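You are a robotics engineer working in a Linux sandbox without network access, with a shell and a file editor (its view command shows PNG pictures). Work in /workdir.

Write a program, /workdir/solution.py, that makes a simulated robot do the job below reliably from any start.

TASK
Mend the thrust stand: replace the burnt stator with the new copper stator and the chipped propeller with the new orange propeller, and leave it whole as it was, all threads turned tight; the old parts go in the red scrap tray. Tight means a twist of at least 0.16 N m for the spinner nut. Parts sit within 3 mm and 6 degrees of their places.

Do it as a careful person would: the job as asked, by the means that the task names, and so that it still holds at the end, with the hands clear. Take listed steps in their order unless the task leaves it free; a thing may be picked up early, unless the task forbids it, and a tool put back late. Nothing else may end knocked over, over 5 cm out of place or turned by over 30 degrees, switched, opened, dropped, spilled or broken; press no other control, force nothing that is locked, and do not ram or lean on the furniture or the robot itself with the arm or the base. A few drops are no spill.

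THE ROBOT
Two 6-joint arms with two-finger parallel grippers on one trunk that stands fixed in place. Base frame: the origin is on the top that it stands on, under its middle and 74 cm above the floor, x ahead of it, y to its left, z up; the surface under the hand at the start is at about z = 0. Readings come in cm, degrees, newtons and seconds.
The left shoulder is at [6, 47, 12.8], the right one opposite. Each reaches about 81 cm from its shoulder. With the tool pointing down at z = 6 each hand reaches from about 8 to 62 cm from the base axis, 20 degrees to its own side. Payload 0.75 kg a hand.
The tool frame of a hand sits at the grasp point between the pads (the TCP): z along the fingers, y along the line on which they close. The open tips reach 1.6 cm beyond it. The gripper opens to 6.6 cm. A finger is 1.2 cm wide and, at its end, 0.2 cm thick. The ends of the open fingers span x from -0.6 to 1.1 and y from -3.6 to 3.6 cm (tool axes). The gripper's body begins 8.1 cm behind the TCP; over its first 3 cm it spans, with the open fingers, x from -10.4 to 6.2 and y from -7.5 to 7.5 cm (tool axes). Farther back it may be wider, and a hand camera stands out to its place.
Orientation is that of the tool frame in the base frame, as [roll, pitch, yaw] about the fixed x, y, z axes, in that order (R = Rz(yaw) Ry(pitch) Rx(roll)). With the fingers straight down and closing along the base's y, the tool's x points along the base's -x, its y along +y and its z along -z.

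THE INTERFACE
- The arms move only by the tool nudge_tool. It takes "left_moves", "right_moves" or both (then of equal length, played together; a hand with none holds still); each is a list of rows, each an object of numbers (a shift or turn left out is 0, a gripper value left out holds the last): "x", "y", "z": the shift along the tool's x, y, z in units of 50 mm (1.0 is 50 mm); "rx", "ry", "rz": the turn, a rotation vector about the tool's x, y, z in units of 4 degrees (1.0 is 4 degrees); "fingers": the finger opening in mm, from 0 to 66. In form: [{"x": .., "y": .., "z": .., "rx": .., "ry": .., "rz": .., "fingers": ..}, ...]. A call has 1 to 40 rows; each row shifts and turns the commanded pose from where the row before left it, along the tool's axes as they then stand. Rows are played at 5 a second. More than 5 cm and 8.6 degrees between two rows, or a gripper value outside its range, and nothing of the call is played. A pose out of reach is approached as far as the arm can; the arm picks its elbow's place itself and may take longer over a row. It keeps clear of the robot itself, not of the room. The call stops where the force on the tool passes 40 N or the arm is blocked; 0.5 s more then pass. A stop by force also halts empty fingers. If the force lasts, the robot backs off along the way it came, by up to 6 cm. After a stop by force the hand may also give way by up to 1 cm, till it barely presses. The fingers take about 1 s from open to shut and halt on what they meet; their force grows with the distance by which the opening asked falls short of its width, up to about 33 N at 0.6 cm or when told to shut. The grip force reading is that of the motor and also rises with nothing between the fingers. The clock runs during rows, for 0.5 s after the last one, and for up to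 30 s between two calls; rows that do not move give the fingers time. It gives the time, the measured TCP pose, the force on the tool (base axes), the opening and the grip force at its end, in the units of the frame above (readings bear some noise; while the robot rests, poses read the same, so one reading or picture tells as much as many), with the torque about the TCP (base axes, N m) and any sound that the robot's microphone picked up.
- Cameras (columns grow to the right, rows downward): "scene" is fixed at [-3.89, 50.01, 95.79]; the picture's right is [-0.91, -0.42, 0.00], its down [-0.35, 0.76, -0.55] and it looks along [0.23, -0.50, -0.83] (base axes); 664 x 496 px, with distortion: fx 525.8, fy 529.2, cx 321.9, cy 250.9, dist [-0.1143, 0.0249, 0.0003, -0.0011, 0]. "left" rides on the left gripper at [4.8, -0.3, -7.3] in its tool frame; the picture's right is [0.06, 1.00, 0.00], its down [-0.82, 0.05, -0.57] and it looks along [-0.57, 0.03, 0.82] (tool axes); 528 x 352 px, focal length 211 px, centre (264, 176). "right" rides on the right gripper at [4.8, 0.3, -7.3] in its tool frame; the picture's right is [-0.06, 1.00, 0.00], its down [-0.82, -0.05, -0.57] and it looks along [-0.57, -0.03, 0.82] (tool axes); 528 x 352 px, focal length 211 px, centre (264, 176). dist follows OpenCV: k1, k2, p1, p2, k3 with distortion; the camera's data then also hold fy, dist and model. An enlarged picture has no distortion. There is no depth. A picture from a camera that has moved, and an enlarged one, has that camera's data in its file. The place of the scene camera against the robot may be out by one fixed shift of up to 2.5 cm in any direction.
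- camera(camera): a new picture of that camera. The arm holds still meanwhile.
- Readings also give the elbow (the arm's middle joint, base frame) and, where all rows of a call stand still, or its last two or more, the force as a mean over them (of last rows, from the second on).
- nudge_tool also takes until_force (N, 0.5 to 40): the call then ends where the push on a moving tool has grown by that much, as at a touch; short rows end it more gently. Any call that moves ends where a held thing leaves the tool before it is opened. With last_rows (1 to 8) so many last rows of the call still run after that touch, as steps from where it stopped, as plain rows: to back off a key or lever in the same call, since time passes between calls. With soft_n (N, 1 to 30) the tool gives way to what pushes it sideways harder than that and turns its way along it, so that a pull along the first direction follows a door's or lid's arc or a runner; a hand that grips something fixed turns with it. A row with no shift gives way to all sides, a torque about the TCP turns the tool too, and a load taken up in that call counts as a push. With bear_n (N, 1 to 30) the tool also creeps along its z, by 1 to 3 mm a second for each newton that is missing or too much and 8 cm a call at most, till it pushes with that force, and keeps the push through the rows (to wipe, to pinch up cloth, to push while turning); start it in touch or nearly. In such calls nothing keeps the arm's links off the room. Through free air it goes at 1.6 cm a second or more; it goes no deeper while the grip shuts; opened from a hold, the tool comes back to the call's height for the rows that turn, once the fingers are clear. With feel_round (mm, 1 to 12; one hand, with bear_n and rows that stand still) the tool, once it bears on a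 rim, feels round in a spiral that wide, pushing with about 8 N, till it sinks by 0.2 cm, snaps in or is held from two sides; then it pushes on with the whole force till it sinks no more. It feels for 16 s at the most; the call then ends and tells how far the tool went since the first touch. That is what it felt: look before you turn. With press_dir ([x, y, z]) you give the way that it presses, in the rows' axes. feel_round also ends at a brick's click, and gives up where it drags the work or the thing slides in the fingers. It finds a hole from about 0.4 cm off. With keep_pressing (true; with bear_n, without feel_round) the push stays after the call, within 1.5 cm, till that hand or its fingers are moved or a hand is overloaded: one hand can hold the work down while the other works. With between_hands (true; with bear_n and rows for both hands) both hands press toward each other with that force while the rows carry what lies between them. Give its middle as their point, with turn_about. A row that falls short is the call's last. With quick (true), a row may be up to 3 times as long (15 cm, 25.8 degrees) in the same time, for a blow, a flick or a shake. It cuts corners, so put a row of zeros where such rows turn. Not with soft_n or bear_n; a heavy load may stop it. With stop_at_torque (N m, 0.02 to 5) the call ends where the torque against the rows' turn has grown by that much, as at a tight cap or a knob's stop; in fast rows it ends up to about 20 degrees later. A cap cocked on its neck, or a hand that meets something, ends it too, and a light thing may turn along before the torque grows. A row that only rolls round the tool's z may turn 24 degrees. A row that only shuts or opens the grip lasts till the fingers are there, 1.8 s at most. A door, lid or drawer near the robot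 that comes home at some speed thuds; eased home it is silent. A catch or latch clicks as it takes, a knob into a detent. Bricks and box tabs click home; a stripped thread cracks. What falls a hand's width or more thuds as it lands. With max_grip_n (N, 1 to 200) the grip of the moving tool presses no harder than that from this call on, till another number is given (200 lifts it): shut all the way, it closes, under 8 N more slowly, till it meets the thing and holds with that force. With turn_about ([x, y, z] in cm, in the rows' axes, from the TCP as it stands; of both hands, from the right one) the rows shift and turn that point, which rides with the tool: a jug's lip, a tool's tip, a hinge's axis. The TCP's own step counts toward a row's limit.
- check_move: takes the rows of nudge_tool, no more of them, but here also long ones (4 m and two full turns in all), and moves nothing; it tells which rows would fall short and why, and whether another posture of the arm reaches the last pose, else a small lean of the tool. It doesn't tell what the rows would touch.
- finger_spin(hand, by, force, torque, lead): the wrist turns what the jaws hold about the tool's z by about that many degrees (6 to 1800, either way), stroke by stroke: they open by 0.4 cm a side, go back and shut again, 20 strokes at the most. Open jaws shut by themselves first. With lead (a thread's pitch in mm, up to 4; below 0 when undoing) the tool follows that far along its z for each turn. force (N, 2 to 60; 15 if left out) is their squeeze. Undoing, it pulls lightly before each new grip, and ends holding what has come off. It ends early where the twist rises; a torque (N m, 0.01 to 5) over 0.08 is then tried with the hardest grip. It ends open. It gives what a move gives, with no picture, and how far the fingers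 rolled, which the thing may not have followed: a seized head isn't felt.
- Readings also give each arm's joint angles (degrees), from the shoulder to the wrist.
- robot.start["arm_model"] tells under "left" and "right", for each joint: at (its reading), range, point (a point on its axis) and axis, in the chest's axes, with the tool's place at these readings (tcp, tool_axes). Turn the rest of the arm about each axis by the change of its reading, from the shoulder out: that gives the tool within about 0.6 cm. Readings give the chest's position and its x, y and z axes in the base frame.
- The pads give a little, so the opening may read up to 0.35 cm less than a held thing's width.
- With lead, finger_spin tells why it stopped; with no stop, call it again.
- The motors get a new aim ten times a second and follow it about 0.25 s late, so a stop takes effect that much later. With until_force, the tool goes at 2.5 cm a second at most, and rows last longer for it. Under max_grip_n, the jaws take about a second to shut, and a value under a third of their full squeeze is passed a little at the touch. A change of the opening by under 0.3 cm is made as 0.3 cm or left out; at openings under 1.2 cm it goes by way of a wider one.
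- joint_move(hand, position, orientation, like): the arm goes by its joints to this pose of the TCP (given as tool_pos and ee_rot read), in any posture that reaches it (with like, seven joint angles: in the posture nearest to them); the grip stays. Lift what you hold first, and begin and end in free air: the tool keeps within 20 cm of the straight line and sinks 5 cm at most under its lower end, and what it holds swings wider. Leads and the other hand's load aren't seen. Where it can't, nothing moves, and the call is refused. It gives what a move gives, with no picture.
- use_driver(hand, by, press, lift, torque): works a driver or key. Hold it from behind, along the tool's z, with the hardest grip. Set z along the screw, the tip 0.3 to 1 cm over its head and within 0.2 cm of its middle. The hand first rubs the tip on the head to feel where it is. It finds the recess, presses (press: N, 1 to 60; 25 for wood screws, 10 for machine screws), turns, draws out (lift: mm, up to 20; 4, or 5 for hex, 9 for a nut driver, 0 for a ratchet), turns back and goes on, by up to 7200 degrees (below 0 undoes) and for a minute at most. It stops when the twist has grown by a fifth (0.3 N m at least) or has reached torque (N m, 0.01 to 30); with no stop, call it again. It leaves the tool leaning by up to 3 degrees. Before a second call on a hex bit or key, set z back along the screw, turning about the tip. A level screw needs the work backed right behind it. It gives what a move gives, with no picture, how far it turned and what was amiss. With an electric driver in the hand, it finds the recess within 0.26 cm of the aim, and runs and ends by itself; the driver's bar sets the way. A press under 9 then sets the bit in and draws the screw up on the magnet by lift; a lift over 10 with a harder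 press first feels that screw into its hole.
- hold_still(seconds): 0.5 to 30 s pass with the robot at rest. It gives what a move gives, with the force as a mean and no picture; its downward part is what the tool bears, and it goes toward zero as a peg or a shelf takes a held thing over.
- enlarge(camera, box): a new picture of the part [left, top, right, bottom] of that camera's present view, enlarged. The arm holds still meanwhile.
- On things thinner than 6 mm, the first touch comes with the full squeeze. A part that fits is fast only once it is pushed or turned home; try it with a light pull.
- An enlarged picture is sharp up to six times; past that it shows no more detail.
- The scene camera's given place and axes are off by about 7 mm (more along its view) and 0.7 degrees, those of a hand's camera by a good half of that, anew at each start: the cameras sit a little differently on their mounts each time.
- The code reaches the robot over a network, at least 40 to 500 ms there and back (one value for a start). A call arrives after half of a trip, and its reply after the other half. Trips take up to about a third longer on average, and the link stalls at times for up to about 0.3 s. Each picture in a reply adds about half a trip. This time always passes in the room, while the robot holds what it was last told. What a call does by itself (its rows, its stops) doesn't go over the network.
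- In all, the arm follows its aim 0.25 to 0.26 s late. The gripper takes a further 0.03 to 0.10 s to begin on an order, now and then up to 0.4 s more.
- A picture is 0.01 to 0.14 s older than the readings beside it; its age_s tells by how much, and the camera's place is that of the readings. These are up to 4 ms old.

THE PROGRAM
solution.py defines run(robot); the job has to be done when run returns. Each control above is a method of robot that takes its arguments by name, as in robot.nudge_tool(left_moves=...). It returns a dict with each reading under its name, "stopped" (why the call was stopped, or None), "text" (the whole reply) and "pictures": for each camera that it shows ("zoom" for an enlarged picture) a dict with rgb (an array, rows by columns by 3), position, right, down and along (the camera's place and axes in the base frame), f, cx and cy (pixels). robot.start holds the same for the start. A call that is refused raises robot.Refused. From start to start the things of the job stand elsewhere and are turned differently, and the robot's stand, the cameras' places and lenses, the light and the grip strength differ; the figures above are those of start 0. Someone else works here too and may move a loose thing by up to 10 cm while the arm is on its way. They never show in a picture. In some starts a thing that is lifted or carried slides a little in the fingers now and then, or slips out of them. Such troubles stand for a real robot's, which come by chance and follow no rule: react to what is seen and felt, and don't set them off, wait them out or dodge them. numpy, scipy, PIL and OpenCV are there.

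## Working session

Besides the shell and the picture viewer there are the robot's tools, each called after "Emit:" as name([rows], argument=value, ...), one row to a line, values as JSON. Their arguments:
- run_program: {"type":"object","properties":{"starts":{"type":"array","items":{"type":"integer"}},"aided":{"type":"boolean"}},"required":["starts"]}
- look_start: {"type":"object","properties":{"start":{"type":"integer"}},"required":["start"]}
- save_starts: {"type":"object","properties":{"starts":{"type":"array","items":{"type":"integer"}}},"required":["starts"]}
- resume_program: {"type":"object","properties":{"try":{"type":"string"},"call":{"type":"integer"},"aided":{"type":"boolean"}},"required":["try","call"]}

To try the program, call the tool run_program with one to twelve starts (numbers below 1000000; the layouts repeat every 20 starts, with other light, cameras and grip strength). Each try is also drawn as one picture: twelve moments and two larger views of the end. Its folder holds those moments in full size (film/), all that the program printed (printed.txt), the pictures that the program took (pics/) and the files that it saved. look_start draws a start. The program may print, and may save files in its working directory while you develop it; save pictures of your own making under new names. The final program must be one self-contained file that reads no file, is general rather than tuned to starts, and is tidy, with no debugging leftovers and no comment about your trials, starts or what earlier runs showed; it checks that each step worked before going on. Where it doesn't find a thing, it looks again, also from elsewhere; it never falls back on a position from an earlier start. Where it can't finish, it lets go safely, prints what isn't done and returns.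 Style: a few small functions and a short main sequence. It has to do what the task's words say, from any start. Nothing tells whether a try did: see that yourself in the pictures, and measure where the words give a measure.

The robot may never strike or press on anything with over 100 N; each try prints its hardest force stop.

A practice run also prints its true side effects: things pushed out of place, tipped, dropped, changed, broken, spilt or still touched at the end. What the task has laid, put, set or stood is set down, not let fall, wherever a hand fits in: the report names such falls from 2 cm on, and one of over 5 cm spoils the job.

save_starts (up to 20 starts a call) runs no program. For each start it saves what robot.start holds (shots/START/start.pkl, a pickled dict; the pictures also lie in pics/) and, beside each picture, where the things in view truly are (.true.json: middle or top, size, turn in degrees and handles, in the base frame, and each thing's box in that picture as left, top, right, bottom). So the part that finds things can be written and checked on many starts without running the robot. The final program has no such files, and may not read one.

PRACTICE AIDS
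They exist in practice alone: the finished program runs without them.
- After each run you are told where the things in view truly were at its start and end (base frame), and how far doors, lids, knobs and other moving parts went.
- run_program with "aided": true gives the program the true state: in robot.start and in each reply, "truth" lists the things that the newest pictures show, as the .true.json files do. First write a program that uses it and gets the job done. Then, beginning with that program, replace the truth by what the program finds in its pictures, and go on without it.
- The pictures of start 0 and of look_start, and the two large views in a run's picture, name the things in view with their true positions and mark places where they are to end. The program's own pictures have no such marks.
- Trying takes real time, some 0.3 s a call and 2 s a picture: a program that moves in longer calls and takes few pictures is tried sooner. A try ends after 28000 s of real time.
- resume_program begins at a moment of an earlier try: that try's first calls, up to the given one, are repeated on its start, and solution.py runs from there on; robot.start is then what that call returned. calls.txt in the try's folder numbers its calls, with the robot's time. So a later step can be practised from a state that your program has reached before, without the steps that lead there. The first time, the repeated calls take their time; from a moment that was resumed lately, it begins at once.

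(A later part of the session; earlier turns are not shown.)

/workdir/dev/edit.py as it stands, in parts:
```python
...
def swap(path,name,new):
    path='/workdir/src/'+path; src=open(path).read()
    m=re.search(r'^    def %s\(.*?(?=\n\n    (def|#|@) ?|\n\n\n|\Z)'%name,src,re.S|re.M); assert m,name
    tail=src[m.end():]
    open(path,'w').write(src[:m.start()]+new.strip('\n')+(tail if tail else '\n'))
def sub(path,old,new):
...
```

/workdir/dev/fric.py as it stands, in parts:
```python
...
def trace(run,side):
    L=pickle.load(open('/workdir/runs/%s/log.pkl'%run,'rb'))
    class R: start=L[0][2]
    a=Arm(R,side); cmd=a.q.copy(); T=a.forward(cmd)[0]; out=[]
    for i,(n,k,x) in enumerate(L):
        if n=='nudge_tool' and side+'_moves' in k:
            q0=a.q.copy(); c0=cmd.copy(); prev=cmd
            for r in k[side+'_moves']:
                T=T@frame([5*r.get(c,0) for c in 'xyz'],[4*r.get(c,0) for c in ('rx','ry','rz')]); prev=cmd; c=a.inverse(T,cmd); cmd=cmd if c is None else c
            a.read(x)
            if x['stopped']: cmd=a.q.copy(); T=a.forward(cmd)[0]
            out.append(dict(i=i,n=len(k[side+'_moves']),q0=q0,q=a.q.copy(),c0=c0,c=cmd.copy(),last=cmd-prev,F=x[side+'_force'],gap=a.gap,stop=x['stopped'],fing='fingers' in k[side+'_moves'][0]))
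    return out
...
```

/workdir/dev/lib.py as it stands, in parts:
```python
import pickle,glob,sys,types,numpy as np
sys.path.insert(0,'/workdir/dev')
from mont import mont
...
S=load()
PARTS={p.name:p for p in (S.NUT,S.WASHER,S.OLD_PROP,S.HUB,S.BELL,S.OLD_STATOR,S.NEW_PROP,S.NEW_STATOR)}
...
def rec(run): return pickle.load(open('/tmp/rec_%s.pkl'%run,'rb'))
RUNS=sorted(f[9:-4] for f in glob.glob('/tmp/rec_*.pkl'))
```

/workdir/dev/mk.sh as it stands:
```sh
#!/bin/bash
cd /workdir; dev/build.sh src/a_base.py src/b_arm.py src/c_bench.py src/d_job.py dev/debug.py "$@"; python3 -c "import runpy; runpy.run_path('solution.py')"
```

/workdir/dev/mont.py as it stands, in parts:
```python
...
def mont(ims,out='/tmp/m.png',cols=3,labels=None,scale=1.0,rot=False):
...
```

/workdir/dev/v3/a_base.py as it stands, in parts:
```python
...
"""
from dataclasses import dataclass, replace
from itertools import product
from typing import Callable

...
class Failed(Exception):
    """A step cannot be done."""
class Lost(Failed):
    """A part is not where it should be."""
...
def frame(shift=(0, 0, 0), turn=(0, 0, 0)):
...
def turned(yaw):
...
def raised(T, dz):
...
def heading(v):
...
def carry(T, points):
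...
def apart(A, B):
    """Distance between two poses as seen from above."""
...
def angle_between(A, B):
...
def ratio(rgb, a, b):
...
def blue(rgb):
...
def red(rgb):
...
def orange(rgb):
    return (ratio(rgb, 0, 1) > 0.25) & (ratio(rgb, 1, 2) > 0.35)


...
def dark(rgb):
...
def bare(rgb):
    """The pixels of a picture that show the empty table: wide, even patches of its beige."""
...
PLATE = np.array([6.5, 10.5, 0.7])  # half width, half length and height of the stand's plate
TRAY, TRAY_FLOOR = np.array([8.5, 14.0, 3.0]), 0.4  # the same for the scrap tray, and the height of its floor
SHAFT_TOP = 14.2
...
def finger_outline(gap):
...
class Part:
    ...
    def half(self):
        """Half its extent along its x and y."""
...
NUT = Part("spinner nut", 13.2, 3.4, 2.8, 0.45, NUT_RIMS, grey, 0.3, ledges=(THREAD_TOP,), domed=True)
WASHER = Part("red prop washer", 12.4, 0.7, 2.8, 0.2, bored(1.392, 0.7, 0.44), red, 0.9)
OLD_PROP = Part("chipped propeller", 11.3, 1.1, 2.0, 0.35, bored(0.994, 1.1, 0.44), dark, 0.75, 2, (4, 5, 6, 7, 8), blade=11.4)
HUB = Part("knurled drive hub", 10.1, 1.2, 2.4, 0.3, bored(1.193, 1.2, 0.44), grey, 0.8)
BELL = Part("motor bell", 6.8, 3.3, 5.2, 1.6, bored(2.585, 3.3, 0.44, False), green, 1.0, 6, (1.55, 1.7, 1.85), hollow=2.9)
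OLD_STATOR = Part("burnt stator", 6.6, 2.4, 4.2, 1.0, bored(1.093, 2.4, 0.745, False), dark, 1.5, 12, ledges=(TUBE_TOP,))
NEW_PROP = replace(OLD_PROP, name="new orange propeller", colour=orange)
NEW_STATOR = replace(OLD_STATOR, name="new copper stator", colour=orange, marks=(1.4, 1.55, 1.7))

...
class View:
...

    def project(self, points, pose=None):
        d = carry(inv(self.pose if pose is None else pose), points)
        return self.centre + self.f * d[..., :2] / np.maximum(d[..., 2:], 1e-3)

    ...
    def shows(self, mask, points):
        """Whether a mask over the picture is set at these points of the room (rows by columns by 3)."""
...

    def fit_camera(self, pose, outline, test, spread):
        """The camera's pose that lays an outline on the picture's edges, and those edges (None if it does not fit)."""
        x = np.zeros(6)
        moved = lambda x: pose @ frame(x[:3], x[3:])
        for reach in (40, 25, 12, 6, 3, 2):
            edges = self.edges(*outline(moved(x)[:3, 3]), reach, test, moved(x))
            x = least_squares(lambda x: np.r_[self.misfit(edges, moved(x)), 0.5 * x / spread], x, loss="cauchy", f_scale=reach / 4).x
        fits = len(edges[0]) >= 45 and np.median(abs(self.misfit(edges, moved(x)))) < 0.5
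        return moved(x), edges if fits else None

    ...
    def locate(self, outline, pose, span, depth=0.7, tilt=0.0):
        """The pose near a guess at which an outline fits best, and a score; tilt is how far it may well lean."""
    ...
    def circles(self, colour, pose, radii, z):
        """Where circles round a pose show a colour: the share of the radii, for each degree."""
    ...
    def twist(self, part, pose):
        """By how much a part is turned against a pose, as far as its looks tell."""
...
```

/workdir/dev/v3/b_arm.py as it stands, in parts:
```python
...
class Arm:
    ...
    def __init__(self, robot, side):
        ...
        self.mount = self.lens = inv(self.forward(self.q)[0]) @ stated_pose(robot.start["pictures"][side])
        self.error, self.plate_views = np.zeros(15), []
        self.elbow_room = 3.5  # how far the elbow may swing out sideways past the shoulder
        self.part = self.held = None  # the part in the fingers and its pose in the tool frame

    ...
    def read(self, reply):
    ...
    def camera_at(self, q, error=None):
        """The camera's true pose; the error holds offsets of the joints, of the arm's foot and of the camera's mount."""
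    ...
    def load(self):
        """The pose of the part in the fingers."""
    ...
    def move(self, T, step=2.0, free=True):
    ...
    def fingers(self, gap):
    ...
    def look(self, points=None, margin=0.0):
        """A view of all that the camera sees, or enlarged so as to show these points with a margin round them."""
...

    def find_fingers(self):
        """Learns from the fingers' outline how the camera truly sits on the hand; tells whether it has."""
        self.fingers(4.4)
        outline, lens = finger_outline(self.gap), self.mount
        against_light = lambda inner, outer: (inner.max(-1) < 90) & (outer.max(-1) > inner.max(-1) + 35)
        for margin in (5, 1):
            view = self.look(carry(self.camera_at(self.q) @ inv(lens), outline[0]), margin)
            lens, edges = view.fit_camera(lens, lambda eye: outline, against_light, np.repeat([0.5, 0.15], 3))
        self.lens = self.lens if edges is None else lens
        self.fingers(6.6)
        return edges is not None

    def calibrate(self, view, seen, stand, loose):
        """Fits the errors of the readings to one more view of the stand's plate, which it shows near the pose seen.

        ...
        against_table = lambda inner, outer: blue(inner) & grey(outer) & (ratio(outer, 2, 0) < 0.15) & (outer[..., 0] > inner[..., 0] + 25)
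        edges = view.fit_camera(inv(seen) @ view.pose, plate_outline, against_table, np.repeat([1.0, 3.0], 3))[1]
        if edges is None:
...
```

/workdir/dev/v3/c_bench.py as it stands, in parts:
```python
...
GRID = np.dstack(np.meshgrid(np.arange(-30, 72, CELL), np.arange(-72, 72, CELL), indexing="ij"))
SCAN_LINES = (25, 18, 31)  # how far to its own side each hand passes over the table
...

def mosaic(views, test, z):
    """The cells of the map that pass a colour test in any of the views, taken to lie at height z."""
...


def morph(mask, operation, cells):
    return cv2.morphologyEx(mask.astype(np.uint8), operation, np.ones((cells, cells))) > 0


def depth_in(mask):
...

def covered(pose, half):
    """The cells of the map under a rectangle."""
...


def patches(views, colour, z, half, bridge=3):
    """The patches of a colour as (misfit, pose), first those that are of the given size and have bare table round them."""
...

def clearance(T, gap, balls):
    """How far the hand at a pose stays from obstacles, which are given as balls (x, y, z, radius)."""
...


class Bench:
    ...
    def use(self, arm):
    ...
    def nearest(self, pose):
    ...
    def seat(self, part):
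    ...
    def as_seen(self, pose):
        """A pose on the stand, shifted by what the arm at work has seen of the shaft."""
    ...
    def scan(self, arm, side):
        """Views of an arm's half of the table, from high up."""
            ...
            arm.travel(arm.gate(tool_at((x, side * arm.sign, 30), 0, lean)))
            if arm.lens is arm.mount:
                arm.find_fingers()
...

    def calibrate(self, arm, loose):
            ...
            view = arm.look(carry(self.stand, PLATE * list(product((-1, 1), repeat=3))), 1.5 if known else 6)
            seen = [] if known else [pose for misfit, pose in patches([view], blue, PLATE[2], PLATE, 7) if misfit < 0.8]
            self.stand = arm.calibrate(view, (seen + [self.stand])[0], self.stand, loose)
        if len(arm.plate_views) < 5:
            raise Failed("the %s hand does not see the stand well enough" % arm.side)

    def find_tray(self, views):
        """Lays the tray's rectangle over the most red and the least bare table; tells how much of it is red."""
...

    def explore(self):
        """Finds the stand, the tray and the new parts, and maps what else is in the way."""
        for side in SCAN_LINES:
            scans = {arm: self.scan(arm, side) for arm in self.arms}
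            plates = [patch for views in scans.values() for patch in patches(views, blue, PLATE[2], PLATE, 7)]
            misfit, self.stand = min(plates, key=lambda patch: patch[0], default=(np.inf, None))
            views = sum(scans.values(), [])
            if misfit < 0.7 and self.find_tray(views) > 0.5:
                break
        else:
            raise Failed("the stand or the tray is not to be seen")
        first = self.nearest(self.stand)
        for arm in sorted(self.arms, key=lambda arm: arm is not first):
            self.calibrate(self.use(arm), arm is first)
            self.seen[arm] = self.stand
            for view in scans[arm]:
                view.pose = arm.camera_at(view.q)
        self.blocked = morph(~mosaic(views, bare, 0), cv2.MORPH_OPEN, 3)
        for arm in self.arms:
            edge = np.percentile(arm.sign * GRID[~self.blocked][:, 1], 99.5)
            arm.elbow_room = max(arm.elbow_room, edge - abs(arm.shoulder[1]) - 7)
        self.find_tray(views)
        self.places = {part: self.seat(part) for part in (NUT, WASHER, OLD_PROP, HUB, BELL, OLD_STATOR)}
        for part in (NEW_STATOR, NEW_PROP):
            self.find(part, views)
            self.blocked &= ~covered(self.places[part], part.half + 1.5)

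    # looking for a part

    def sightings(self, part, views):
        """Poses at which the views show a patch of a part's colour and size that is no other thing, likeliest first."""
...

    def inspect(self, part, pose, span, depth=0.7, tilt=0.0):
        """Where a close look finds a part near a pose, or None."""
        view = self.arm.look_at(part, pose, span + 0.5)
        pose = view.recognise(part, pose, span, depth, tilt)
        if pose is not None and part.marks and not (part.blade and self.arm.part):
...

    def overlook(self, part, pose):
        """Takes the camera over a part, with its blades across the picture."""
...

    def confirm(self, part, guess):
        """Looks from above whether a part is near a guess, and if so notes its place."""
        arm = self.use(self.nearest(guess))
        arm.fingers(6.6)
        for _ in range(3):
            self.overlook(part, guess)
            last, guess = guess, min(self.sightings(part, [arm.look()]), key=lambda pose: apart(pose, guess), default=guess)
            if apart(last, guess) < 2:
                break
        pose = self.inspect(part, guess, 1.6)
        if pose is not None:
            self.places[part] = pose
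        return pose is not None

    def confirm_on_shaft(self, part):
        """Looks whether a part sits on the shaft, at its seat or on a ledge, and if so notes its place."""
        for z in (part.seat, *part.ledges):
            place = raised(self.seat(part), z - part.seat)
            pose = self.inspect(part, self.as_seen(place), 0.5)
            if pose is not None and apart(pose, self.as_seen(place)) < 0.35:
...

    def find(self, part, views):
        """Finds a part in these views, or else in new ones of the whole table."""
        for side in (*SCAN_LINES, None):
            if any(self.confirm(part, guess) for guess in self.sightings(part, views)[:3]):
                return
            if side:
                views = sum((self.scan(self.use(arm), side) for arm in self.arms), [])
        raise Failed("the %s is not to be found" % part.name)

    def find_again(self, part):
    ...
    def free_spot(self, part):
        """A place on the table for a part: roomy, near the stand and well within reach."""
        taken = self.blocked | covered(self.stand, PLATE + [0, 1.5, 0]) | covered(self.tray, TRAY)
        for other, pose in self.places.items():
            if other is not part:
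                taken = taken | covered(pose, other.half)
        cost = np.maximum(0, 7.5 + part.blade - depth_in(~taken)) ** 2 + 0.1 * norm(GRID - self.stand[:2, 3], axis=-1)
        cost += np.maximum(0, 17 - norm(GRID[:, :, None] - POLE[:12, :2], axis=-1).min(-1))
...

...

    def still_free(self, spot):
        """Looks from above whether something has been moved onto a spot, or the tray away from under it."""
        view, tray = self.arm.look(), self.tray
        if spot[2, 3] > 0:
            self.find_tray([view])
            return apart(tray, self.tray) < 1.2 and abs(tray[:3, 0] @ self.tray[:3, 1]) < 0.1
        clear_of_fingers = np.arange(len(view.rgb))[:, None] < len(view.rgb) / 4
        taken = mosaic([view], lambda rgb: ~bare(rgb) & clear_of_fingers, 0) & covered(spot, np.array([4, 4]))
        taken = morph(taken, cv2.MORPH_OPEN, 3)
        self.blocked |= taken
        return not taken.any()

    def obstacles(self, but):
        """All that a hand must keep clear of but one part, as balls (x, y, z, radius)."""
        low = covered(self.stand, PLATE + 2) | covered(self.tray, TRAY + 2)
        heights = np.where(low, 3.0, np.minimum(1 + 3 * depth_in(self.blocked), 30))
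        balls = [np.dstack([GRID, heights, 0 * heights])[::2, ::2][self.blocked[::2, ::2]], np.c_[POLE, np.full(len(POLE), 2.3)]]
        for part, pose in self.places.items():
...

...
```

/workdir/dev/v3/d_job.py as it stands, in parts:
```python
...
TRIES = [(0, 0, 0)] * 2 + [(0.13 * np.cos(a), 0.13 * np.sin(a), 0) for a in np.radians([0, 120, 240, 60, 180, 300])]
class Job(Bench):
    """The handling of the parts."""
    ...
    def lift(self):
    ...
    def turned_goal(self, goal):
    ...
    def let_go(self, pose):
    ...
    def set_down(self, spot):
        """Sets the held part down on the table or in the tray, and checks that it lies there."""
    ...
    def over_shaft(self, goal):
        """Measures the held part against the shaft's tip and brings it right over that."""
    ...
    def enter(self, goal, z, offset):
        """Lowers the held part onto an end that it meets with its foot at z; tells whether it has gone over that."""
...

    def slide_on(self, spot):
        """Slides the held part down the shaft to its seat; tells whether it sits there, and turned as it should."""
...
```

```bash
cd /workdir && cat > /tmp/e.py <<'EOF'
import sys,re; sys.path.insert(0,'/workdir/dev')
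from edit import *
A,B,C,D='a_base.py','b_arm.py','c_bench.py','d_job.py'
sub(A,'from dataclasses import dataclass, replace\n','from dataclasses import dataclass, replace\nfrom functools import cached_property\n')
sub(A,'(ratio(rgb, 0, 1) > 0.25) & (ratio(rgb, 1, 2) > 0.35)','(ratio(rgb, 0, 1) > 0.27) & (ratio(rgb, 1, 2) > 0.18)')
sub(A,'''    def project(self, points, pose=None):''','''    @cached_property
    def table(self):
        return bare(self.rgb)

    def project(self, points, pose=None):''')
sub(A,'''    def fit_camera(self, pose, outline, test, spread):''','''    def fit_camera(self, pose, outline, test, spread, least):''')
sub(A,'and those edges (None if it does not fit)."""','and those edges (None if too few fit)."""')
sub(A,'len(edges[0]) >= 45 and','len(edges[0]) >= least and')
swap(A,'recognise','''
    def recognise(self, part, pose, span, depth, tilt, least):
        """The pose of a part near a guess, or None unless its shape scores this at least and its colour bears it out."""
        pose, score = self.locate(part.outline, pose, span, depth, tilt)
        coloured = self.circles(part.colour, pose, [part.face], part.height - 0.05).mean()
        return pose if score > least and coloured > 0.25 else None
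''')
swap(B,'find_fingers','''
    def find_fingers(self):
        """Learns from the fingers' outline how the camera truly sits on the hand, if they stand out well enough here."""
        self.fingers(4.4)
        outline, lens = finger_outline(self.gap), self.mount
        against_light = lambda inner, outer: (inner.max(-1) < 100) & (outer.max(-1) > inner.max(-1) + 35)
        for margin in (5, 1):
            view = self.look(carry(self.camera_at(self.q) @ inv(lens), outline[0]), margin)
            lens, edges = view.fit_camera(lens, lambda eye: outline, against_light, np.repeat([0.5, 0.15], 3), 64)
        if edges is not None and norm((lens - self.mount)[:3, 3]) < 1.8 and angle_between(lens, self.mount) < 2.5:
            self.lens = lens
        self.fingers(6.6)
''')
sub(B,'np.repeat([1.0, 3.0], 3))[1]','np.repeat([1.0, 3.0], 3), 45)[1]')
src=open('/workdir/src/'+C).read()
a,b=src.index('def mosaic('),src.index('def morph(')
src=src[:a]+'''def mosaic(views, z, mask=lambda view: view.table):
    """The cells of the map, taken to lie at height z, that fall in a mask of any of the views; by default, the bare table."""
    cells = np.dstack([GRID, np.full(GRID.shape[:2], z)])
    return np.any([view.shows(mask(view), cells) for view in views], axis=0)


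'''+src[b:]
a,b=src.index('def covered('),src.index('def clearance(')
src=src[:a]+'''def covered(pose, half, cells=GRID):
    """The cells of the map under a rectangle."""
    return (abs((cells - pose[:2, 3]) @ pose[:2, :2]) < half[:2]).all(-1)


def matches(views, colour, z, half, taken=False):
    """Yields (score, pose) for rectangles that hold much of a colour and have bare table round them, best first."""
    coloured = mosaic(views, z, lambda view: colour(view.rgb) & ~morph(view.table, cv2.MORPH_DILATE, 3))
    votes = np.where(mosaic(views, z) | taken, -1.0, coloured)
    yaws, cells, scores = range(-90, 90, 2) if half[0] != half[1] else [0], GRID[:81, :81] - GRID[40, 40], []
    for yaw in yaws:
        core, ring = covered(turned(yaw), half + 0.2, cells), covered(turned(yaw), half + 2.2, cells)
        scores.append(cv2.filter2D(votes, -1, core / core.sum() - 0.5 * (ring ^ core) / (ring ^ core).sum()))
    best, turn = np.max(scores, axis=0), np.argmax(scores, axis=0)
    while best.max() > 0.4:
        cell = np.unravel_index(best.argmax(), best.shape)
        pose = frame((*GRID[cell], 0), (0, 0, yaws[turn[cell]]))
        yield best[cell], pose
        best[covered(pose, half + 2)] = 0


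def best_match(groups, colour, half):
    """The pose of the plate or the tray in the group of views that shows it best, or None."""
    found = [next(matches(views, colour, half[2], half), (0, None)) for views in groups]
    score, pose = max(found, key=lambda match: match[0])
    return pose if score > 0.6 else None


'''+src[b:]
a,b=src.index('    def find_tray('),src.index('    def explore(')
src=src[:a]+src[b:]
open('/workdir/src/'+C,'w').write(src)
EOF
python3 /tmp/e.py; sed -n 1,60p src/c_bench.py
```

```text
# ---------------------------------------------------------------- the bench

CELL = 0.5
GRID = np.dstack(np.meshgrid(np.arange(-30, 72, CELL), np.arange(-72, 72, CELL), indexing="ij"))
SCAN_LINES = (25, 18, 31)  # how far to its own side each hand passes over the table
LEANS = (0, 10, -10, 20, -20, 30, 40)
VIEWPOINTS = [(0, 0, 28), (60, 20, 24), (120, 0, 22), (0, 30, 24), (-60, 20, 24), (-120, 0, 22), (0, -12, 22), (0, 0, 20)]


def mosaic(views, z, mask=lambda view: view.table):
    """The cells of the map, taken to lie at height z, that fall in a mask of any of the views; by default, the bare table."""
    cells = np.dstack([GRID, np.full(GRID.shape[:2], z)])
    return np.any([view.shows(mask(view), cells) for view in views], axis=0)


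def morph(mask, operation, cells):
    return cv2.morphologyEx(mask.astype(np.uint8), operation, np.ones((cells, cells))) > 0


def depth_in(mask):
    return CELL * cv2.distanceTransform(mask.astype(np.uint8), cv2.DIST_L2, 5)


def covered(pose, half, cells=GRID):
    """The cells of the map under a rectangle."""
    return (abs((cells - pose[:2, 3]) @ pose[:2, :2]) < half[:2]).all(-1)


def matches(views, colour, z, half, taken=False):
    """Yields (score, pose) for rectangles that hold much of a colour and have bare table round them, best first."""
    coloured = mosaic(views, z, lambda view: colour(view.rgb) & ~morph(view.table, cv2.MORPH_DILATE, 3))
    votes = np.where(mosaic(views, z) | taken, -1.0, coloured)
    yaws, cells, scores = range(-90, 90, 2) if half[0] != half[1] else [0], GRID[:81, :81] - GRID[40, 40], []
    for yaw in yaws:
        core, ring = covered(turned(yaw), half + 0.2, cells), covered(turned(yaw), half + 2.2, cells)
        scores.append(cv2.filter2D(votes, -1, core / core.sum() - 0.5 * (ring ^ core) / (ring ^ core).sum()))
    best, turn = np.max(scores, axis=0), np.argmax(scores, axis=0)
    while best.max() > 0.4:
        cell = np.unravel_index(best.argmax(), best.shape)
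        pose = frame((*GRID[cell], 0), (0, 0, yaws[turn[cell]]))
        yield best[cell], pose
        best[covered(pose, half + 2)] = 0


def best_match(groups, colour, half):
    """The pose of the plate or the tray in the group of views that shows it best, or None."""
    found = [next(matches(views, colour, half[2], half), (0, None)) for views in groups]
    score, pose = max(found, key=lambda match: match[0])
    return pose if score > 0.6 else None


def clearance(T, gap, balls):
    """How far the hand at a pose stays from obstacles, which are given as balls (x, y, z, radius)."""
    x, y, z = carry(inv(T), balls[:, :3]).T
    up, wide = TIP[2] - z, np.clip(TIP[2] - z, 0, 9)
    fingers = [x - 0.8 - 0.25 * wide, -0.2 - 0.37 * wide - x, abs(y) - gap / 2 - 0.2 - 0.44 * wide, -up]
    body = [x - 7, -10.4 - x, abs(y) - 7.5, 7.5 - up]
    return (norm(np.maximum([fingers, body], 0), axis=1).min(0) - balls[:, 3]).min()
```

```bash
cd /workdir && cat > /tmp/e.py <<'EOF'
import sys,re; sys.path.insert(0,'/workdir/dev')
from edit import *
A,B,C,D='a_base.py','b_arm.py','c_bench.py','d_job.py'
sub(A,'(ratio(rgb, 0, 1) > 0.27) & (ratio(rgb, 1, 2) > 0.18)','''(ratio(rgb, 0, 1) > 0.25) & (ratio(rgb, 1, 2) > 0.35)


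def copper(rgb):
    return (ratio(rgb, 0, 1) > 0.27) & (ratio(rgb, 1, 2) > 0.18)''')
sub(A,'name="new copper stator", colour=orange','name="new copper stator", colour=copper')
swap(B,'find_fingers','''
    def find_fingers(self):
        """Learns from the fingers' outline how the camera truly sits on the hand, if they stand out better than before."""
        self.fingers(4.4)
        outline, lens = finger_outline(self.gap), self.mount
        against_light = lambda inner, outer: (inner.max(-1) < 100) & (outer.max(-1) > inner.max(-1) + 35)
        for margin in (5, 1):
            view = self.look(carry(self.camera_at(self.q) @ inv(lens), outline[0]), margin)
            lens, edges = view.fit_camera(lens, lambda eye: outline, against_light, np.repeat([0.5, 0.15], 3))
        share = 0 if edges is None else len(edges[0]) / len(outline[0])
        if share > self.fingers_seen and norm((lens - self.mount)[:3, 3]) < 1.8 and angle_between(lens, self.mount) < 2.5:
            self.lens, self.fingers_seen = lens, share
        self.fingers(6.6)
''')
sub(B,'np.repeat([1.0, 3.0], 3), 45)[1]','np.repeat([1.0, 3.0], 3))[1]')
sub(A,'test, spread, least):','test, spread):')
sub(A,'len(edges[0]) >= least and','len(edges[0]) >= 45 and')
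sub(B,'''        self.error, self.plate_views = np.zeros(15), []
''','''        self.error, self.plate_views = np.zeros(15), []
        self.fingers_seen = 0.0  # the share of the fingers' outline that bears out the lens's pose on the hand
''')
sub(C,'if arm.lens is arm.mount:','if arm.fingers_seen < 0.93 and not arm.plate_views:')
sub(C,'''            seen = [] if known else [pose for misfit, pose in patches([view], blue, PLATE[2], PLATE, 7) if misfit < 0.8]
            self.stand = arm.calibrate(view, (seen + [self.stand])[0], self.stand, loose)
''','''            seen = None if known else best_match([[view]], blue, PLATE)
            self.stand = arm.calibrate(view, self.stand if seen is None else seen, self.stand, loose)
''')
swap(C,'explore','''
    def explore(self):
        """Finds the stand, the tray and the new parts, and maps what else is in the way."""
        for side in SCAN_LINES:
            scans = {arm: self.scan(arm, side) for arm in self.arms}
            self.stand, self.tray = best_match(scans.values(), blue, PLATE), best_match(scans.values(), red, TRAY)
            if self.stand is not None and self.tray is not None:
                break
        else:
            raise Failed("the stand or the tray is not to be seen")
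        first, views = self.nearest(self.stand), sum(scans.values(), [])
        for arm in sorted(self.arms, key=lambda arm: arm is not first):
            self.calibrate(self.use(arm), arm is first)
            self.seen[arm] = self.stand
            for view in scans[arm]:
                view.pose = arm.camera_at(view.q)
        self.blocked = morph(~mosaic(views, 0), cv2.MORPH_OPEN, 3)
        for arm in self.arms:
            edge = np.percentile(arm.sign * GRID[~self.blocked][:, 1], 99.5)
            arm.elbow_room = max(arm.elbow_room, edge - abs(arm.shoulder[1]) - 7)
        self.find_tray(views)
        self.places = {part: self.seat(part) for part in (NUT, WASHER, OLD_PROP, HUB, BELL, OLD_STATOR)}
        for part in (NEW_PROP, NEW_STATOR):
            self.find(part, views)
            self.blocked &= ~covered(self.places[part], part.half + 1.5)

    def find_tray(self, views):
        tray = best_match([views], red, TRAY)
        self.tray = self.tray if tray is None else tray
''')
swap(C,'sightings','''
    def taken(self, but):
        """The cells of the map under all parts but one."""
        return np.any([covered(pose, part.half + 0.5) for part, pose in self.places.items() if part is not but], axis=0)

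    def sightings(self, part, views, most):
        """Poses at which the views show something like a part that is no other part, likeliest first."""
        return [pose for _, pose in islice(matches(views, part.colour, part.height / 2, part.half, self.taken(part)), most)]
''')
sub(A,'from itertools import product','from itertools import islice, product')
sub(C,'''    def inspect(self, part, pose, span, depth=0.7, tilt=0.0):''','''    def inspect(self, part, pose, span, depth=0.7, tilt=0.0, least=0.35):''')
sub(C,'view.recognise(part, pose, span, depth, tilt)','view.recognise(part, pose, span, depth, tilt, least)')
sub(C,'self.inspect(part, self.as_seen(place), 0.5)','self.inspect(part, self.as_seen(place), 0.5, 0.5, least=0.25)')
swap(C,'confirm','''
    def confirm(self, part, guess):
        """Looks from above whether a part is near a guess or has just left it, and if so notes its place."""
        arm = self.use(self.nearest(guess))
        arm.fingers(6.6)
        for last in (False, True):
            self.overlook(part, guess)
            pose = self.inspect(part, guess, 1.6)
            if pose is not None:
                self.places[part] = pose
                return True
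            near = [] if last else [pose for pose in self.sightings(part, [arm.look()], 3) if apart(pose, guess) < 12]
            if not near:
                return False
            guess = near[0]
''')
sub(C,'self.sightings(part, views)[:3]','self.sightings(part, views, 4)')
sub(C,'''        taken = self.blocked | covered(self.stand, PLATE + [0, 1.5, 0]) | covered(self.tray, TRAY)
        for other, pose in self.places.items():
            if other is not part:
                taken = taken | covered(pose, other.half)
''','''        taken = self.blocked | covered(self.stand, PLATE + [0, 1.5, 0]) | covered(self.tray, TRAY) | self.taken(part)
''')
sub(C,'7.5 + part.blade','7 + part.blade')
swap(C,'still_free','''
    def still_free(self, spot):
        """Looks from above whether something has been moved onto a spot, or the tray away from under it."""
        view = self.arm.look()
        if spot[2, 3] > 0:
            gone = mosaic([view], TRAY[2]) & covered(self.tray, TRAY - 1.5)
            if gone.any():
                self.find_tray([view])
            return not gone.any()
        clear_of_fingers = np.arange(len(view.rgb))[:, None] < len(view.rgb) / 4
        taken = mosaic([view], 0, lambda view: ~view.table & clear_of_fingers) & covered(spot, np.array([4, 4]))
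        taken = morph(taken, cv2.MORPH_OPEN, 3)
        self.blocked |= taken
        return not taken.any()
''')
swap(D,'slide_on','''
    def run_down(self, goal):
        """Takes the held part over the shaft's tip and ledges and down to its seat; tells whether it has got there."""
        arm, part = self.arm, self.arm.part
        if not all(any(self.enter(goal, z, offset) for offset in TRIES) for z in (SHAFT_TOP - part.hollow, *part.ledges)):
            return False
        for height, step in ((0.4, 0.4), (-0.2, 0.1)):
            if not arm.move(raised(self.as_seen(goal), height) @ inv(arm.held), step, free=False):
                break
        return (arm.load() - self.as_seen(goal))[2, 3] < 0.9

    def slide_on(self, spot):
        """Slides the held part down the shaft to its seat; tells whether it sits there, and turned as it should."""
        part = self.arm.part
        for _ in range(3):
            goal = self.turned_goal(spot(part))
            self.over_shaft(goal)
            if self.run_down(goal):
                break
            self.lift()
        else:
            return not self.set_down(self.free_spot)
        self.let_go(goal)
        if not self.confirm_on_shaft(part):
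            raise Lost("the %s has not stayed on the shaft" % part.name)
        place = self.places[part]
        return abs(place - goal)[2, 3] < 0.1 and (not part.blade or abs(place[:3, 0] @ goal[:3, 1]) < np.sin(np.radians(3)))
''')
EOF
python3 /tmp/e.py; cat > /tmp/a.py <<'EOF'
import sys,time; sys.path.insert(0,'/workdir/dev')
from lib import *
from numpy.linalg import inv,norm
from dataclasses import replace
E={0:[],1:[]};Sh=[]
for run in RUNS:
    R=rec(run)
    for r in R['rec']:
        if r['part']!='new copper stator' or r['score']<0.39 or r['pose'][2,3]<-0.3: continue
        v=view(R['views'][r['call']]); p=S.NEW_STATOR
        Sh.append(v.circles(p.colour,r['pose'],[p.face],p.height-0.05).mean())
        for i,q in enumerate((replace(p,colour=S.orange),p)):
            y=S.heading((r['pose']@S.turned(v.twist(q,r['pose'])))[:3,0])-S.heading(R['stand'][:3,0])
            E[i].append((y-r['truth']['yaw']+15)%30-15)
print(np.percentile(Sh,[0,5,50]))
for i in E: print(np.percentile(E[i],[0,5,25,50,75,95,100]))
class Rb: pass
for run in RUNS[:1]+RUNS[5:8]:
    R=rec(run); log=pickle.load(open('runs/%s/log.pkl'%run,'rb')); rb=Rb(); rb.start=log[0][2]
    b=S.Job(rb); ks=sorted(R['views'])
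    for side in ('left','right'):
        k=[k for k in ks if R['views'][k]['side']==side and k>[k for k in ks if R['views'][k]['f']<215][11]][0]
        v=view(R['views'][k]); t=time.time(); m=list(S.islice(S.matches([v],S.blue,0.7,S.PLATE),2)); print(run,side,k,[('%.2f'%s,p[:2,3],round(S.heading(p[:3,0]))) for s,p in m],R['stand'][:2,3],'%.2f s'%(time.time()-t))
    if run.endswith('106'):
        vs=[view(R['views'][k]) for k in (439,441,443)]
        for p in (S.HUB,S.NUT,S.WASHER,S.OLD_PROP,S.OLD_STATOR,S.NEW_PROP):
            print(p.name,vs[0].truth[p.name]['centre'],[('%.2f'%s,q[:2,3]) for s,q in S.islice(S.matches(vs,p.colour,p.height/2,p.half),4)])
EOF
python3 /tmp/a.py
```

```text
[0.57 0.63 0.78]
[-0.77 -0.51 -0.22 -0.01  0.23  0.61  0.86]
[-1.36 -0.79 -0.28 -0.03  0.25  0.74  0.96]
016_start100 left 64 [('0.75', array([ 28.5, -10. ]), 4)] [31.13 -8.01] 0.59 s
016_start100 right 37 [('0.57', array([ 24.5, -12.5]), 0)] [31.13 -8.01] 0.39 s
016_start105 left 60 [('0.82', array([29.5, -8.5]), 0)] [28.83 -7.92] 0.46 s
016_start105 right 40 [('0.81', array([31.5, -6. ]), -6)] [28.83 -7.92] 0.45 s
016_start106 left 37 [('0.77', array([29.,  3.]), 0)] [32.27  2.67] 0.46 s
016_start106 right 56 [('0.75', array([31.5,  2.5]), 0)] [32.27  2.67] 0.51 s
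knurled drive hub [44.8, 28.7, 0.6] [('1.32', array([47., 29.])), ('1.15', array([18.,  6.])), ('1.10', array([69. , 59.5])), ('1.05', array([38.5, -7. ]))]
spinner nut [15.4, 5.7, 1.7] [('1.34', array([19.,  7.])), ('1.20', array([46.5, 29. ])), ('1.14', array([44.5, -7. ])), ('1.10', array([46., -1.]))]
red prop washer [15.6, 14.6, 0.4] [('0.95', array([22. , 24.5])), ('0.92', array([18., 15.])), ('0.87', array([44. , 45.5])), ('0.83', array([31. , 49.5]))]
chipped propeller [33.8, 32.8, 1.0] [('0.98', array([45., -7.])), ('0.94', array([ 54.5, -35.5])), ('0.91', array([38.5,  2.5])), ('0.91', array([55.5, -9. ]))]
burnt stator [29.1, 34.3, 1.6] [('1.01', array([38. , -5.5])), ('0.97', array([71.5, 60.5])), ('0.91', array([28.5, -7. ])), ('0.90', array([ 28. , -12.5]))]
new orange propeller [41.8, -8.7, 0.6] [('1.22', array([44.5, -7.5]))]
016_start107 left 60 [('0.80', array([34. , -6.5]), 0)] [35.58 -7.13] 0.41 s
016_start107 right 39 [('0.67', array([ 36.5, -12. ]), 0)] [35.58 -7.13] 0.46 s
```

```bash
cd /workdir && cat > /tmp/e.py <<'EOF'
import sys,re; sys.path.insert(0,'/workdir/dev')
from edit import *
A,B,C,D='a_base.py','b_arm.py','c_bench.py','d_job.py'
sub(C,'''and have bare table round them, best first."""
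    coloured = mosaic(views, z, lambda view: colour(view.rgb) & ~morph(view.table, cv2.MORPH_DILATE, 3))
    votes = np.where(mosaic(views, z) | taken, -1.0, coloured)
''','''and have bare ground round them, best first."""
    coloured = mosaic(views, z, lambda view: colour(view.rgb) & ~morph(view.table, cv2.MORPH_DILATE, 3))
    ground = mosaic(views, z, lambda view: view.table | morph((red(view.rgb) | blue(view.rgb)) & ~colour(view.rgb), cv2.MORPH_OPEN, 5))
    votes = np.where(ground | taken, -1.0, coloured)
''')
swap(C,'sightings','''
    def sightings(self, part, views, near):
        """Poses at which the views show something like a part that is no other thing; the likeliest first, by looks and nearness."""
        taken = self.taken(part) | (covered(self.tray, TRAY + 0.5) & (part.colour is red))
        found = islice(matches(views, part.colour, part.height / 2, part.half, taken), 12)
        return [pose for _, pose in sorted(found, key=lambda match: 0.3 * (apart(match[1], near) > 12) * (part in self.places) - match[0])]
''')
swap(C,'confirm','''
    def confirm(self, part, guess):
        """Looks from above whether a part is near a guess or has just left it, and if so notes its place."""
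        arm = self.use(self.nearest(guess))
        arm.fingers(6.6)
        for _ in range(2):
            self.overlook(part, guess)
            pose = self.inspect(part, guess, 1.6)
            if pose is not None:
                self.places[part] = pose
                return True
            last, guess = guess, next(iter(self.sightings(part, [arm.look()], guess)), guess)
            if not 1 < apart(last, guess) < 12:
                break
        return False
''')
sub(C,'self.sightings(part, views, 4)','self.sightings(part, views, self.places.get(part, self.stand))[:5]')
sub(C,'''        arm.fingers(6.6)
        for lean in (-18, 0, 18):''','''        self.places[part] = frame((*tips, 0))
        arm.fingers(6.6)
        for lean in (-18, 0, 18):''')
EOF
python3 /tmp/e.py; cat > /tmp/a.py <<'EOF'
import sys,time; sys.path.insert(0,'/workdir/dev')
from lib import *
from numpy.linalg import inv,norm
class Rb: pass
for run in RUNS[1:]:
    R=rec(run); log=pickle.load(open('runs/%s/log.pkl'%run,'rb')); rb=Rb(); rb.start=log[0][2]
    b=S.Job(rb); ks=sorted(R['views']); b.stand=R['stand']; b.tray=R['tray']; b.places={S.NUT:b.seat(S.NUT)}
    wide=[k for k in ks if R['views'][k]['f']<215]; vs=[view(R['views'][k]) for k in wide[:12]]; truth=R['views'][ks[30]]['truth']
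    out=''
    for p in (S.NEW_PROP,S.NEW_STATOR):
        m=list(S.islice(S.matches(vs,p.colour,p.height/2,p.half,b.taken(p)),3)); b.places[p]=m[0][1]
        out+=' %s %s'%(m[0][1][:2,3]-truth[p.name]['centre'][:2],np.array([s for s,_ in m]))
    t=S.best_match([vs],S.red,S.TRAY); out+=' tray %s %.0f'%((t-R['tray'])[:2,3],S.heading(t[:3,0])-S.heading(R['tray'][:3,0]))
    print(run[-3:],out)
    if run.endswith('106'):
        vs=[view(R['views'][k]) for k in (439,441,443)]
        for p in (S.HUB,S.NUT,S.WASHER,S.OLD_PROP,S.OLD_STATOR,S.NEW_PROP):
            b.places={q:S.frame(np.array(vs[0].truth[q.name]['centre'])+[2.4,0.7,0],(0,0,vs[0].truth[q.name]['yaw'])) for q in PARTS.values()}
            print(p.name,b.places[p][:2,3],[q[:2,3].tolist() for q in b.sightings(p,vs,S.frame((3,3,0))@b.places[p])[:4]])
EOF
python3 /tmp/a.py
```

```text
101  [-0.7 -0.2] [1.2  0.49 0.46] [ 0.1 -0.5] [1.09 0.87 0.86] tray [-0.5  0. ] 0
102  [-1.2  0.2] [1.16 0.49] [-0.6 -0.6] [1.2  0.76 0.65] tray [-0.5  0. ] -2
103  [-0.2 -0.3] [1.17 0.48] [ 0.4 -0.3] [1.05 0.85 0.82] tray [ 0.  -0.5] 0
104  [0.1 0.2] [1.2] [ 0.4 -0.5] [1.04 0.54 0.41] tray [-0.5  0. ] 0
105  [-1.2 -0.1] [1.28] [-0.8 -0.5] [1.02 0.79 0.67] tray [0. 0.] 0
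106  [2.7 1.2] [1.23 0.56 0.54] [3.7 1.1] [1.17 0.79 0.79] tray [-0.5  0. ] -2
knurled drive hub [47.2 29.4] [[47.0, 29.0], [45.0, 38.0], [41.5, 28.5], [39.0, -7.0]]
spinner nut [17.8  6.4] [[19.0, 7.0], [32.0, 7.5], [38.0, 2.5], [56.0, 18.5]]
red prop washer [18.  15.3] [[18.0, 15.0]]
chipped propeller [36.2 33.5] [[42.5, 31.0], [35.5, 33.5], [54.5, -35.5], [55.5, -9.0]]
burnt stator [31.5 35. ] [[46.0, 39.5], [37.5, 1.5], [37.5, 11.5], [71.5, 60.5]]
new orange propeller [44.2 -8. ] [[44.5, -7.5]]
107  [0.6 1.3] [1.19 0.45] [47.7  0.5] [1.11 1.08 0.72] tray [0. 0.] 2
108  [ 0.  -0.4] [1.24 0.5  0.49] [ 0.3 -0.7] [1.13 0.82 0.81] tray [ 0.  -0.5] 0
109  [-0.2 -0.1] [1.25 0.48] [0. 0.] [1.12 0.86 0.85] tray [-1.  0.] 6
110  [-0.4 -0.3] [1.25] [ 0.3 -0.3] [1.06 0.64 0.56] tray [-0.5 -0.5] 2
111  [-0.3 -0.1] [1.18] [ 0.2 -0.4] [1.17 0.83 0.77] tray [ 0.  -0.5] 0
```

```bash
cd /workdir && cat > /tmp/a.py <<'EOF'
import sys,time; sys.path.insert(0,'/workdir/dev')
from lib import *
import cv2
R=rec('016_start106'); v=view(R['views'][439]); print(v.truth['thrust stand leaflet'])
im=R['views'][439]['rgb']
g=S.morph((S.red(v.rgb)|S.blue(v.rgb))&~S.dark(v.rgb),cv2.MORPH_OPEN,5)
m=np.dstack([g,v.table,S.dark(v.rgb)]).astype(np.uint8)*200
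R=rec('016_start107'); ks=sorted(R['views']); wide=[k for k in ks if R['views'][k]['f']<215][:12]; t=R['views'][ks[30]]['truth']['new copper stator']['centre']; P=np.array(t)+[47.7,0.5,0]; print(P)
ims=[im,m]
for k in wide:
    v=view(R['views'][k]); u=v.project(P)
    if 0<u[0]<528 and 0<u[1]<352:
        i=R['views'][k]['rgb'].copy(); cv2.circle(i,tuple(int(x) for x in u),16,(0,255,0),1); ims.append(i)
mont(ims[:3])
EOF
python3 /tmp/a.py
```

```text
{'name': 'thrust stand leaflet', 'centre': [62.6, -2.8, 13.3], 'size': [42.0, 19.3, 26.5], 'yaw': -91.0, 'tilt': 0, 'foot_top_z': [0.0, 26.5]}
[ 62.  -24.    1.2]
```

View /tmp/m.png

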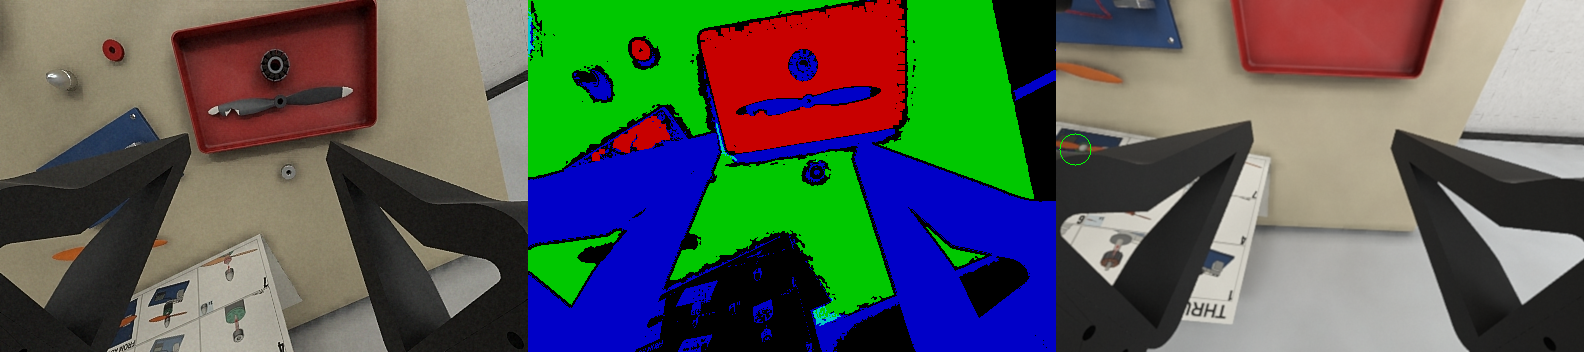

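```bash
cd /workdir && cat > /tmp/e.py <<'EOF'
import sys,re; sys.path.insert(0,'/workdir/dev')
from edit import *
A,B,C,D='a_base.py','b_arm.py','c_bench.py','d_job.py'
sub(C,'''    yaws, cells, scores = range(-90, 90, 2) if half[0] != half[1] else [0], GRID[:81, :81] - GRID[40, 40], []
    for yaw in yaws:
        core, ring = covered(turned(yaw), half + 0.2, cells), covered(turned(yaw), half + 2.2, cells)
        scores.append(cv2.filter2D(votes, -1, core / core.sum() - 0.5 * (ring ^ core) / (ring ^ core).sum()))
''','''    disc, cells, scores = half[0] == half[1], GRID[:81, :81] - GRID[40, 40], []
    yaws = [0] if disc else range(-90, 90, 2)
    for yaw in yaws:
        core, wide = (norm(cells, axis=-1) < h[0] if disc else covered(turned(yaw), h, cells) for h in (half + 0.1, half + 2.2))
        scores.append(cv2.filter2D(votes, -1, core / core.sum() - 0.5 * (wide ^ core) / (wide ^ core).sum()))
''')
sub(C,'for rectangles that hold','for discs or rectangles that hold')
swap(C,'sightings','''
    def heights(self):
        """A guess at how high the things on the map are: the wider the higher, but for the plate and the tray."""
        low = covered(self.stand, PLATE + 2) | covered(self.tray, TRAY + 2)
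        return np.where(low, 3.0, np.minimum(1 + 3 * depth_in(self.blocked), 30))

    def sightings(self, part, views, near=None):
        """Poses at which the views show something like a part that is no other thing, likeliest first."""
        taken = self.taken(part) | (depth_in(self.heights() < 16) < 6.5) | (covered(self.tray, TRAY + 0.5) & (part.colour is red))
        found = islice(matches(views, part.colour, part.height / 2, part.half, taken), 12)
        return [pose for _, pose in sorted(found, key=lambda match: 0.3 * (near is not None and apart(match[1], near) > 12) - match[0])]
''')
sub(C,'''        low = covered(self.stand, PLATE + 2) | covered(self.tray, TRAY + 2)
        heights = np.where(low, 3.0, np.minimum(1 + 3 * depth_in(self.blocked), 30))
        balls = [np.dstack([GRID, heights, 0 * heights])[::2, ::2]''','''        heights = self.heights()
        balls = [np.dstack([GRID, heights, 0 * heights])[::2, ::2]''')
sub(C,'self.places.get(part, self.stand))[:5]','self.places.get(part))[:5]')
sub(C,'''for arm in self.arms), [])
        raise''','''for arm in self.arms), [])
                self.blocked &= ~mosaic(views, 0)
        raise''')
EOF
python3 /tmp/e.py; cat > /tmp/a.py <<'EOF'
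import sys,time; sys.path.insert(0,'/workdir/dev')
from lib import *
import cv2
from numpy.linalg import inv,norm
class Rb: pass
ims=[]
for run in RUNS[1:]:
    R=rec(run); log=pickle.load(open('runs/%s/log.pkl'%run,'rb')); rb=Rb(); rb.start=log[0][2]
    b=S.Job(rb); ks=sorted(R['views']); b.stand=R['stand']; b.tray=R['tray']; b.places={S.NUT:b.seat(S.NUT)}
    wide=[k for k in ks if R['views'][k]['f']<215]; vs=[view(R['views'][k]) for k in wide[:12]]; truth=R['views'][ks[30]]['truth']
    b.blocked=S.morph(~S.mosaic(vs,0),cv2.MORPH_OPEN,3)
    out=''
    for p in (S.NEW_PROP,S.NEW_STATOR):
        m=b.sightings(p,vs); b.places[p]=m[0]
        out+=' %s %d'%(m[0][:2,3]-truth[p.name]['centre'][:2],len(m))
    print(run[-3:],out)
    ims.append((np.dstack([b.blocked,S.depth_in(b.heights()<16)<6.5,b.taken(None)])*200).astype(np.uint8)[::-1,::-1])
    if run.endswith('106'):
        vs=[view(R['views'][k]) for k in (439,441,443)]
        for p in (S.HUB,S.NUT,S.WASHER,S.OLD_PROP,S.OLD_STATOR,S.NEW_PROP):
            b.places={q:S.frame(np.array(vs[0].truth[q.name]['centre'])+[2.4,0.7,0],(0,0,vs[0].truth[q.name]['yaw'])) for q in PARTS.values()}
            print(p.name,b.places[p][:2,3],[q[:2,3].tolist() for q in b.sightings(p,vs,S.frame((3,3,0))@b.places[p])[:4]])
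mont(ims,cols=4,labels=[r[-3:] for r in RUNS[1:]])
EOF
python3 /tmp/a.py
```

```text
101  [-0.7 -0.2] 1 [ 0.1 -0.5] 1
102  [-1.2  0.2] 1 [-0.6 -0.1] 7
103  [ 0.3 -0.3] 1 [ 0.4 -0.3] 1
104  [0.1 0.2] 1 [ 0.9 -0.5] 1
105  [-1.2 -0.1] 1 [-0.8 -0.5] 1
106  [2.7 1.2] 1 [3.7 0.6] 2
knurled drive hub [47.2 29.4] [[47.0, 29.5], [41.5, 28.0], [44.5, 36.5], [43.0, 32.5]]
spinner nut [17.8  6.4] [[19.5, 7.0], [31.5, 7.5], [68.0, 58.5], [38.0, -6.0]]
red prop washer [18.  15.3] [[18.0, 15.0]]
chipped propeller [36.2 33.5] [[42.0, 29.5], [35.5, 34.0], [54.5, -35.0], [67.0, -25.0]]
burnt stator [31.5 35. ] [[30.5, 35.0], [46.0, 39.5], [71.5, 60.0], [37.5, 2.0]]
new orange propeller [44.2 -8. ] [[44.5, -7.5]]
107  [0.6 1.3] 1 [1.2 0.5] 1
108  [ 0.  -0.4] 1 [ 0.3 -0.7] 4
109  [-0.2 -0.1] 1 [0. 0.] 1
110  [-0.4 -0.3] 1 [ 0.3 -0.3] 1
111  [-0.3 -0.1] 1 [0.2 0.1] 1
```

View /tmp/m.png

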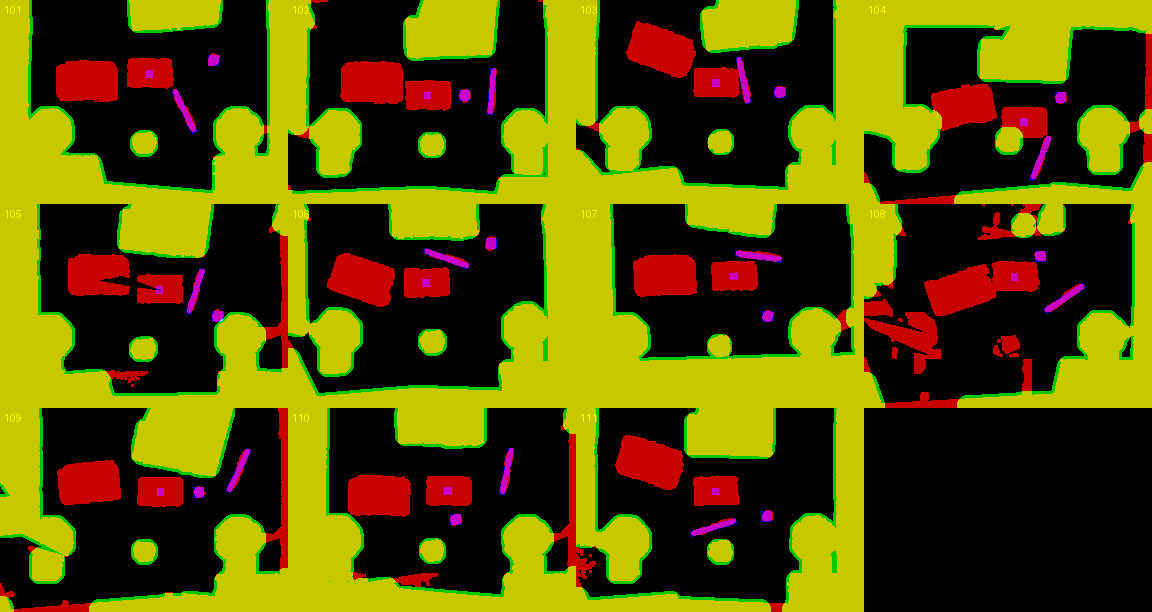

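```bash
cd /workdir && cat > /tmp/a.py <<'EOF'
import sys,time; sys.path.insert(0,'/workdir/dev')
from lib import *
import cv2
ims=[];lab=[]
for run,P in (('105',[(33,8,0)]),('108',[(64,-2,0),(8,42,0),(4,0,0)]),('109',[(6,50,0)])):
    R=rec('016_start'+run); ks=sorted(R['views']); wide=[k for k in ks if R['views'][k]['f']<215][:12]
    for k in wide:
        v=view(R['views'][k])
        pts=np.array(P,float)[:,None]+np.array([(x,y,0) for x in range(-4,5) for y in range(-4,5)])
        if v.shows(v.table,pts).mean(1).max()>0.15:
            im=R['views'][k]['rgb']; ims.append(np.hstack([im,np.where(v.table[...,None],im//2+np.array([0,100,0],np.uint8),im)])[::2,::2]); lab.append('%s %d'%(run,k))
mont(ims[:12],labels=lab,cols=3)
EOF
python3 /tmp/a.py
```

```text
(no output)
```

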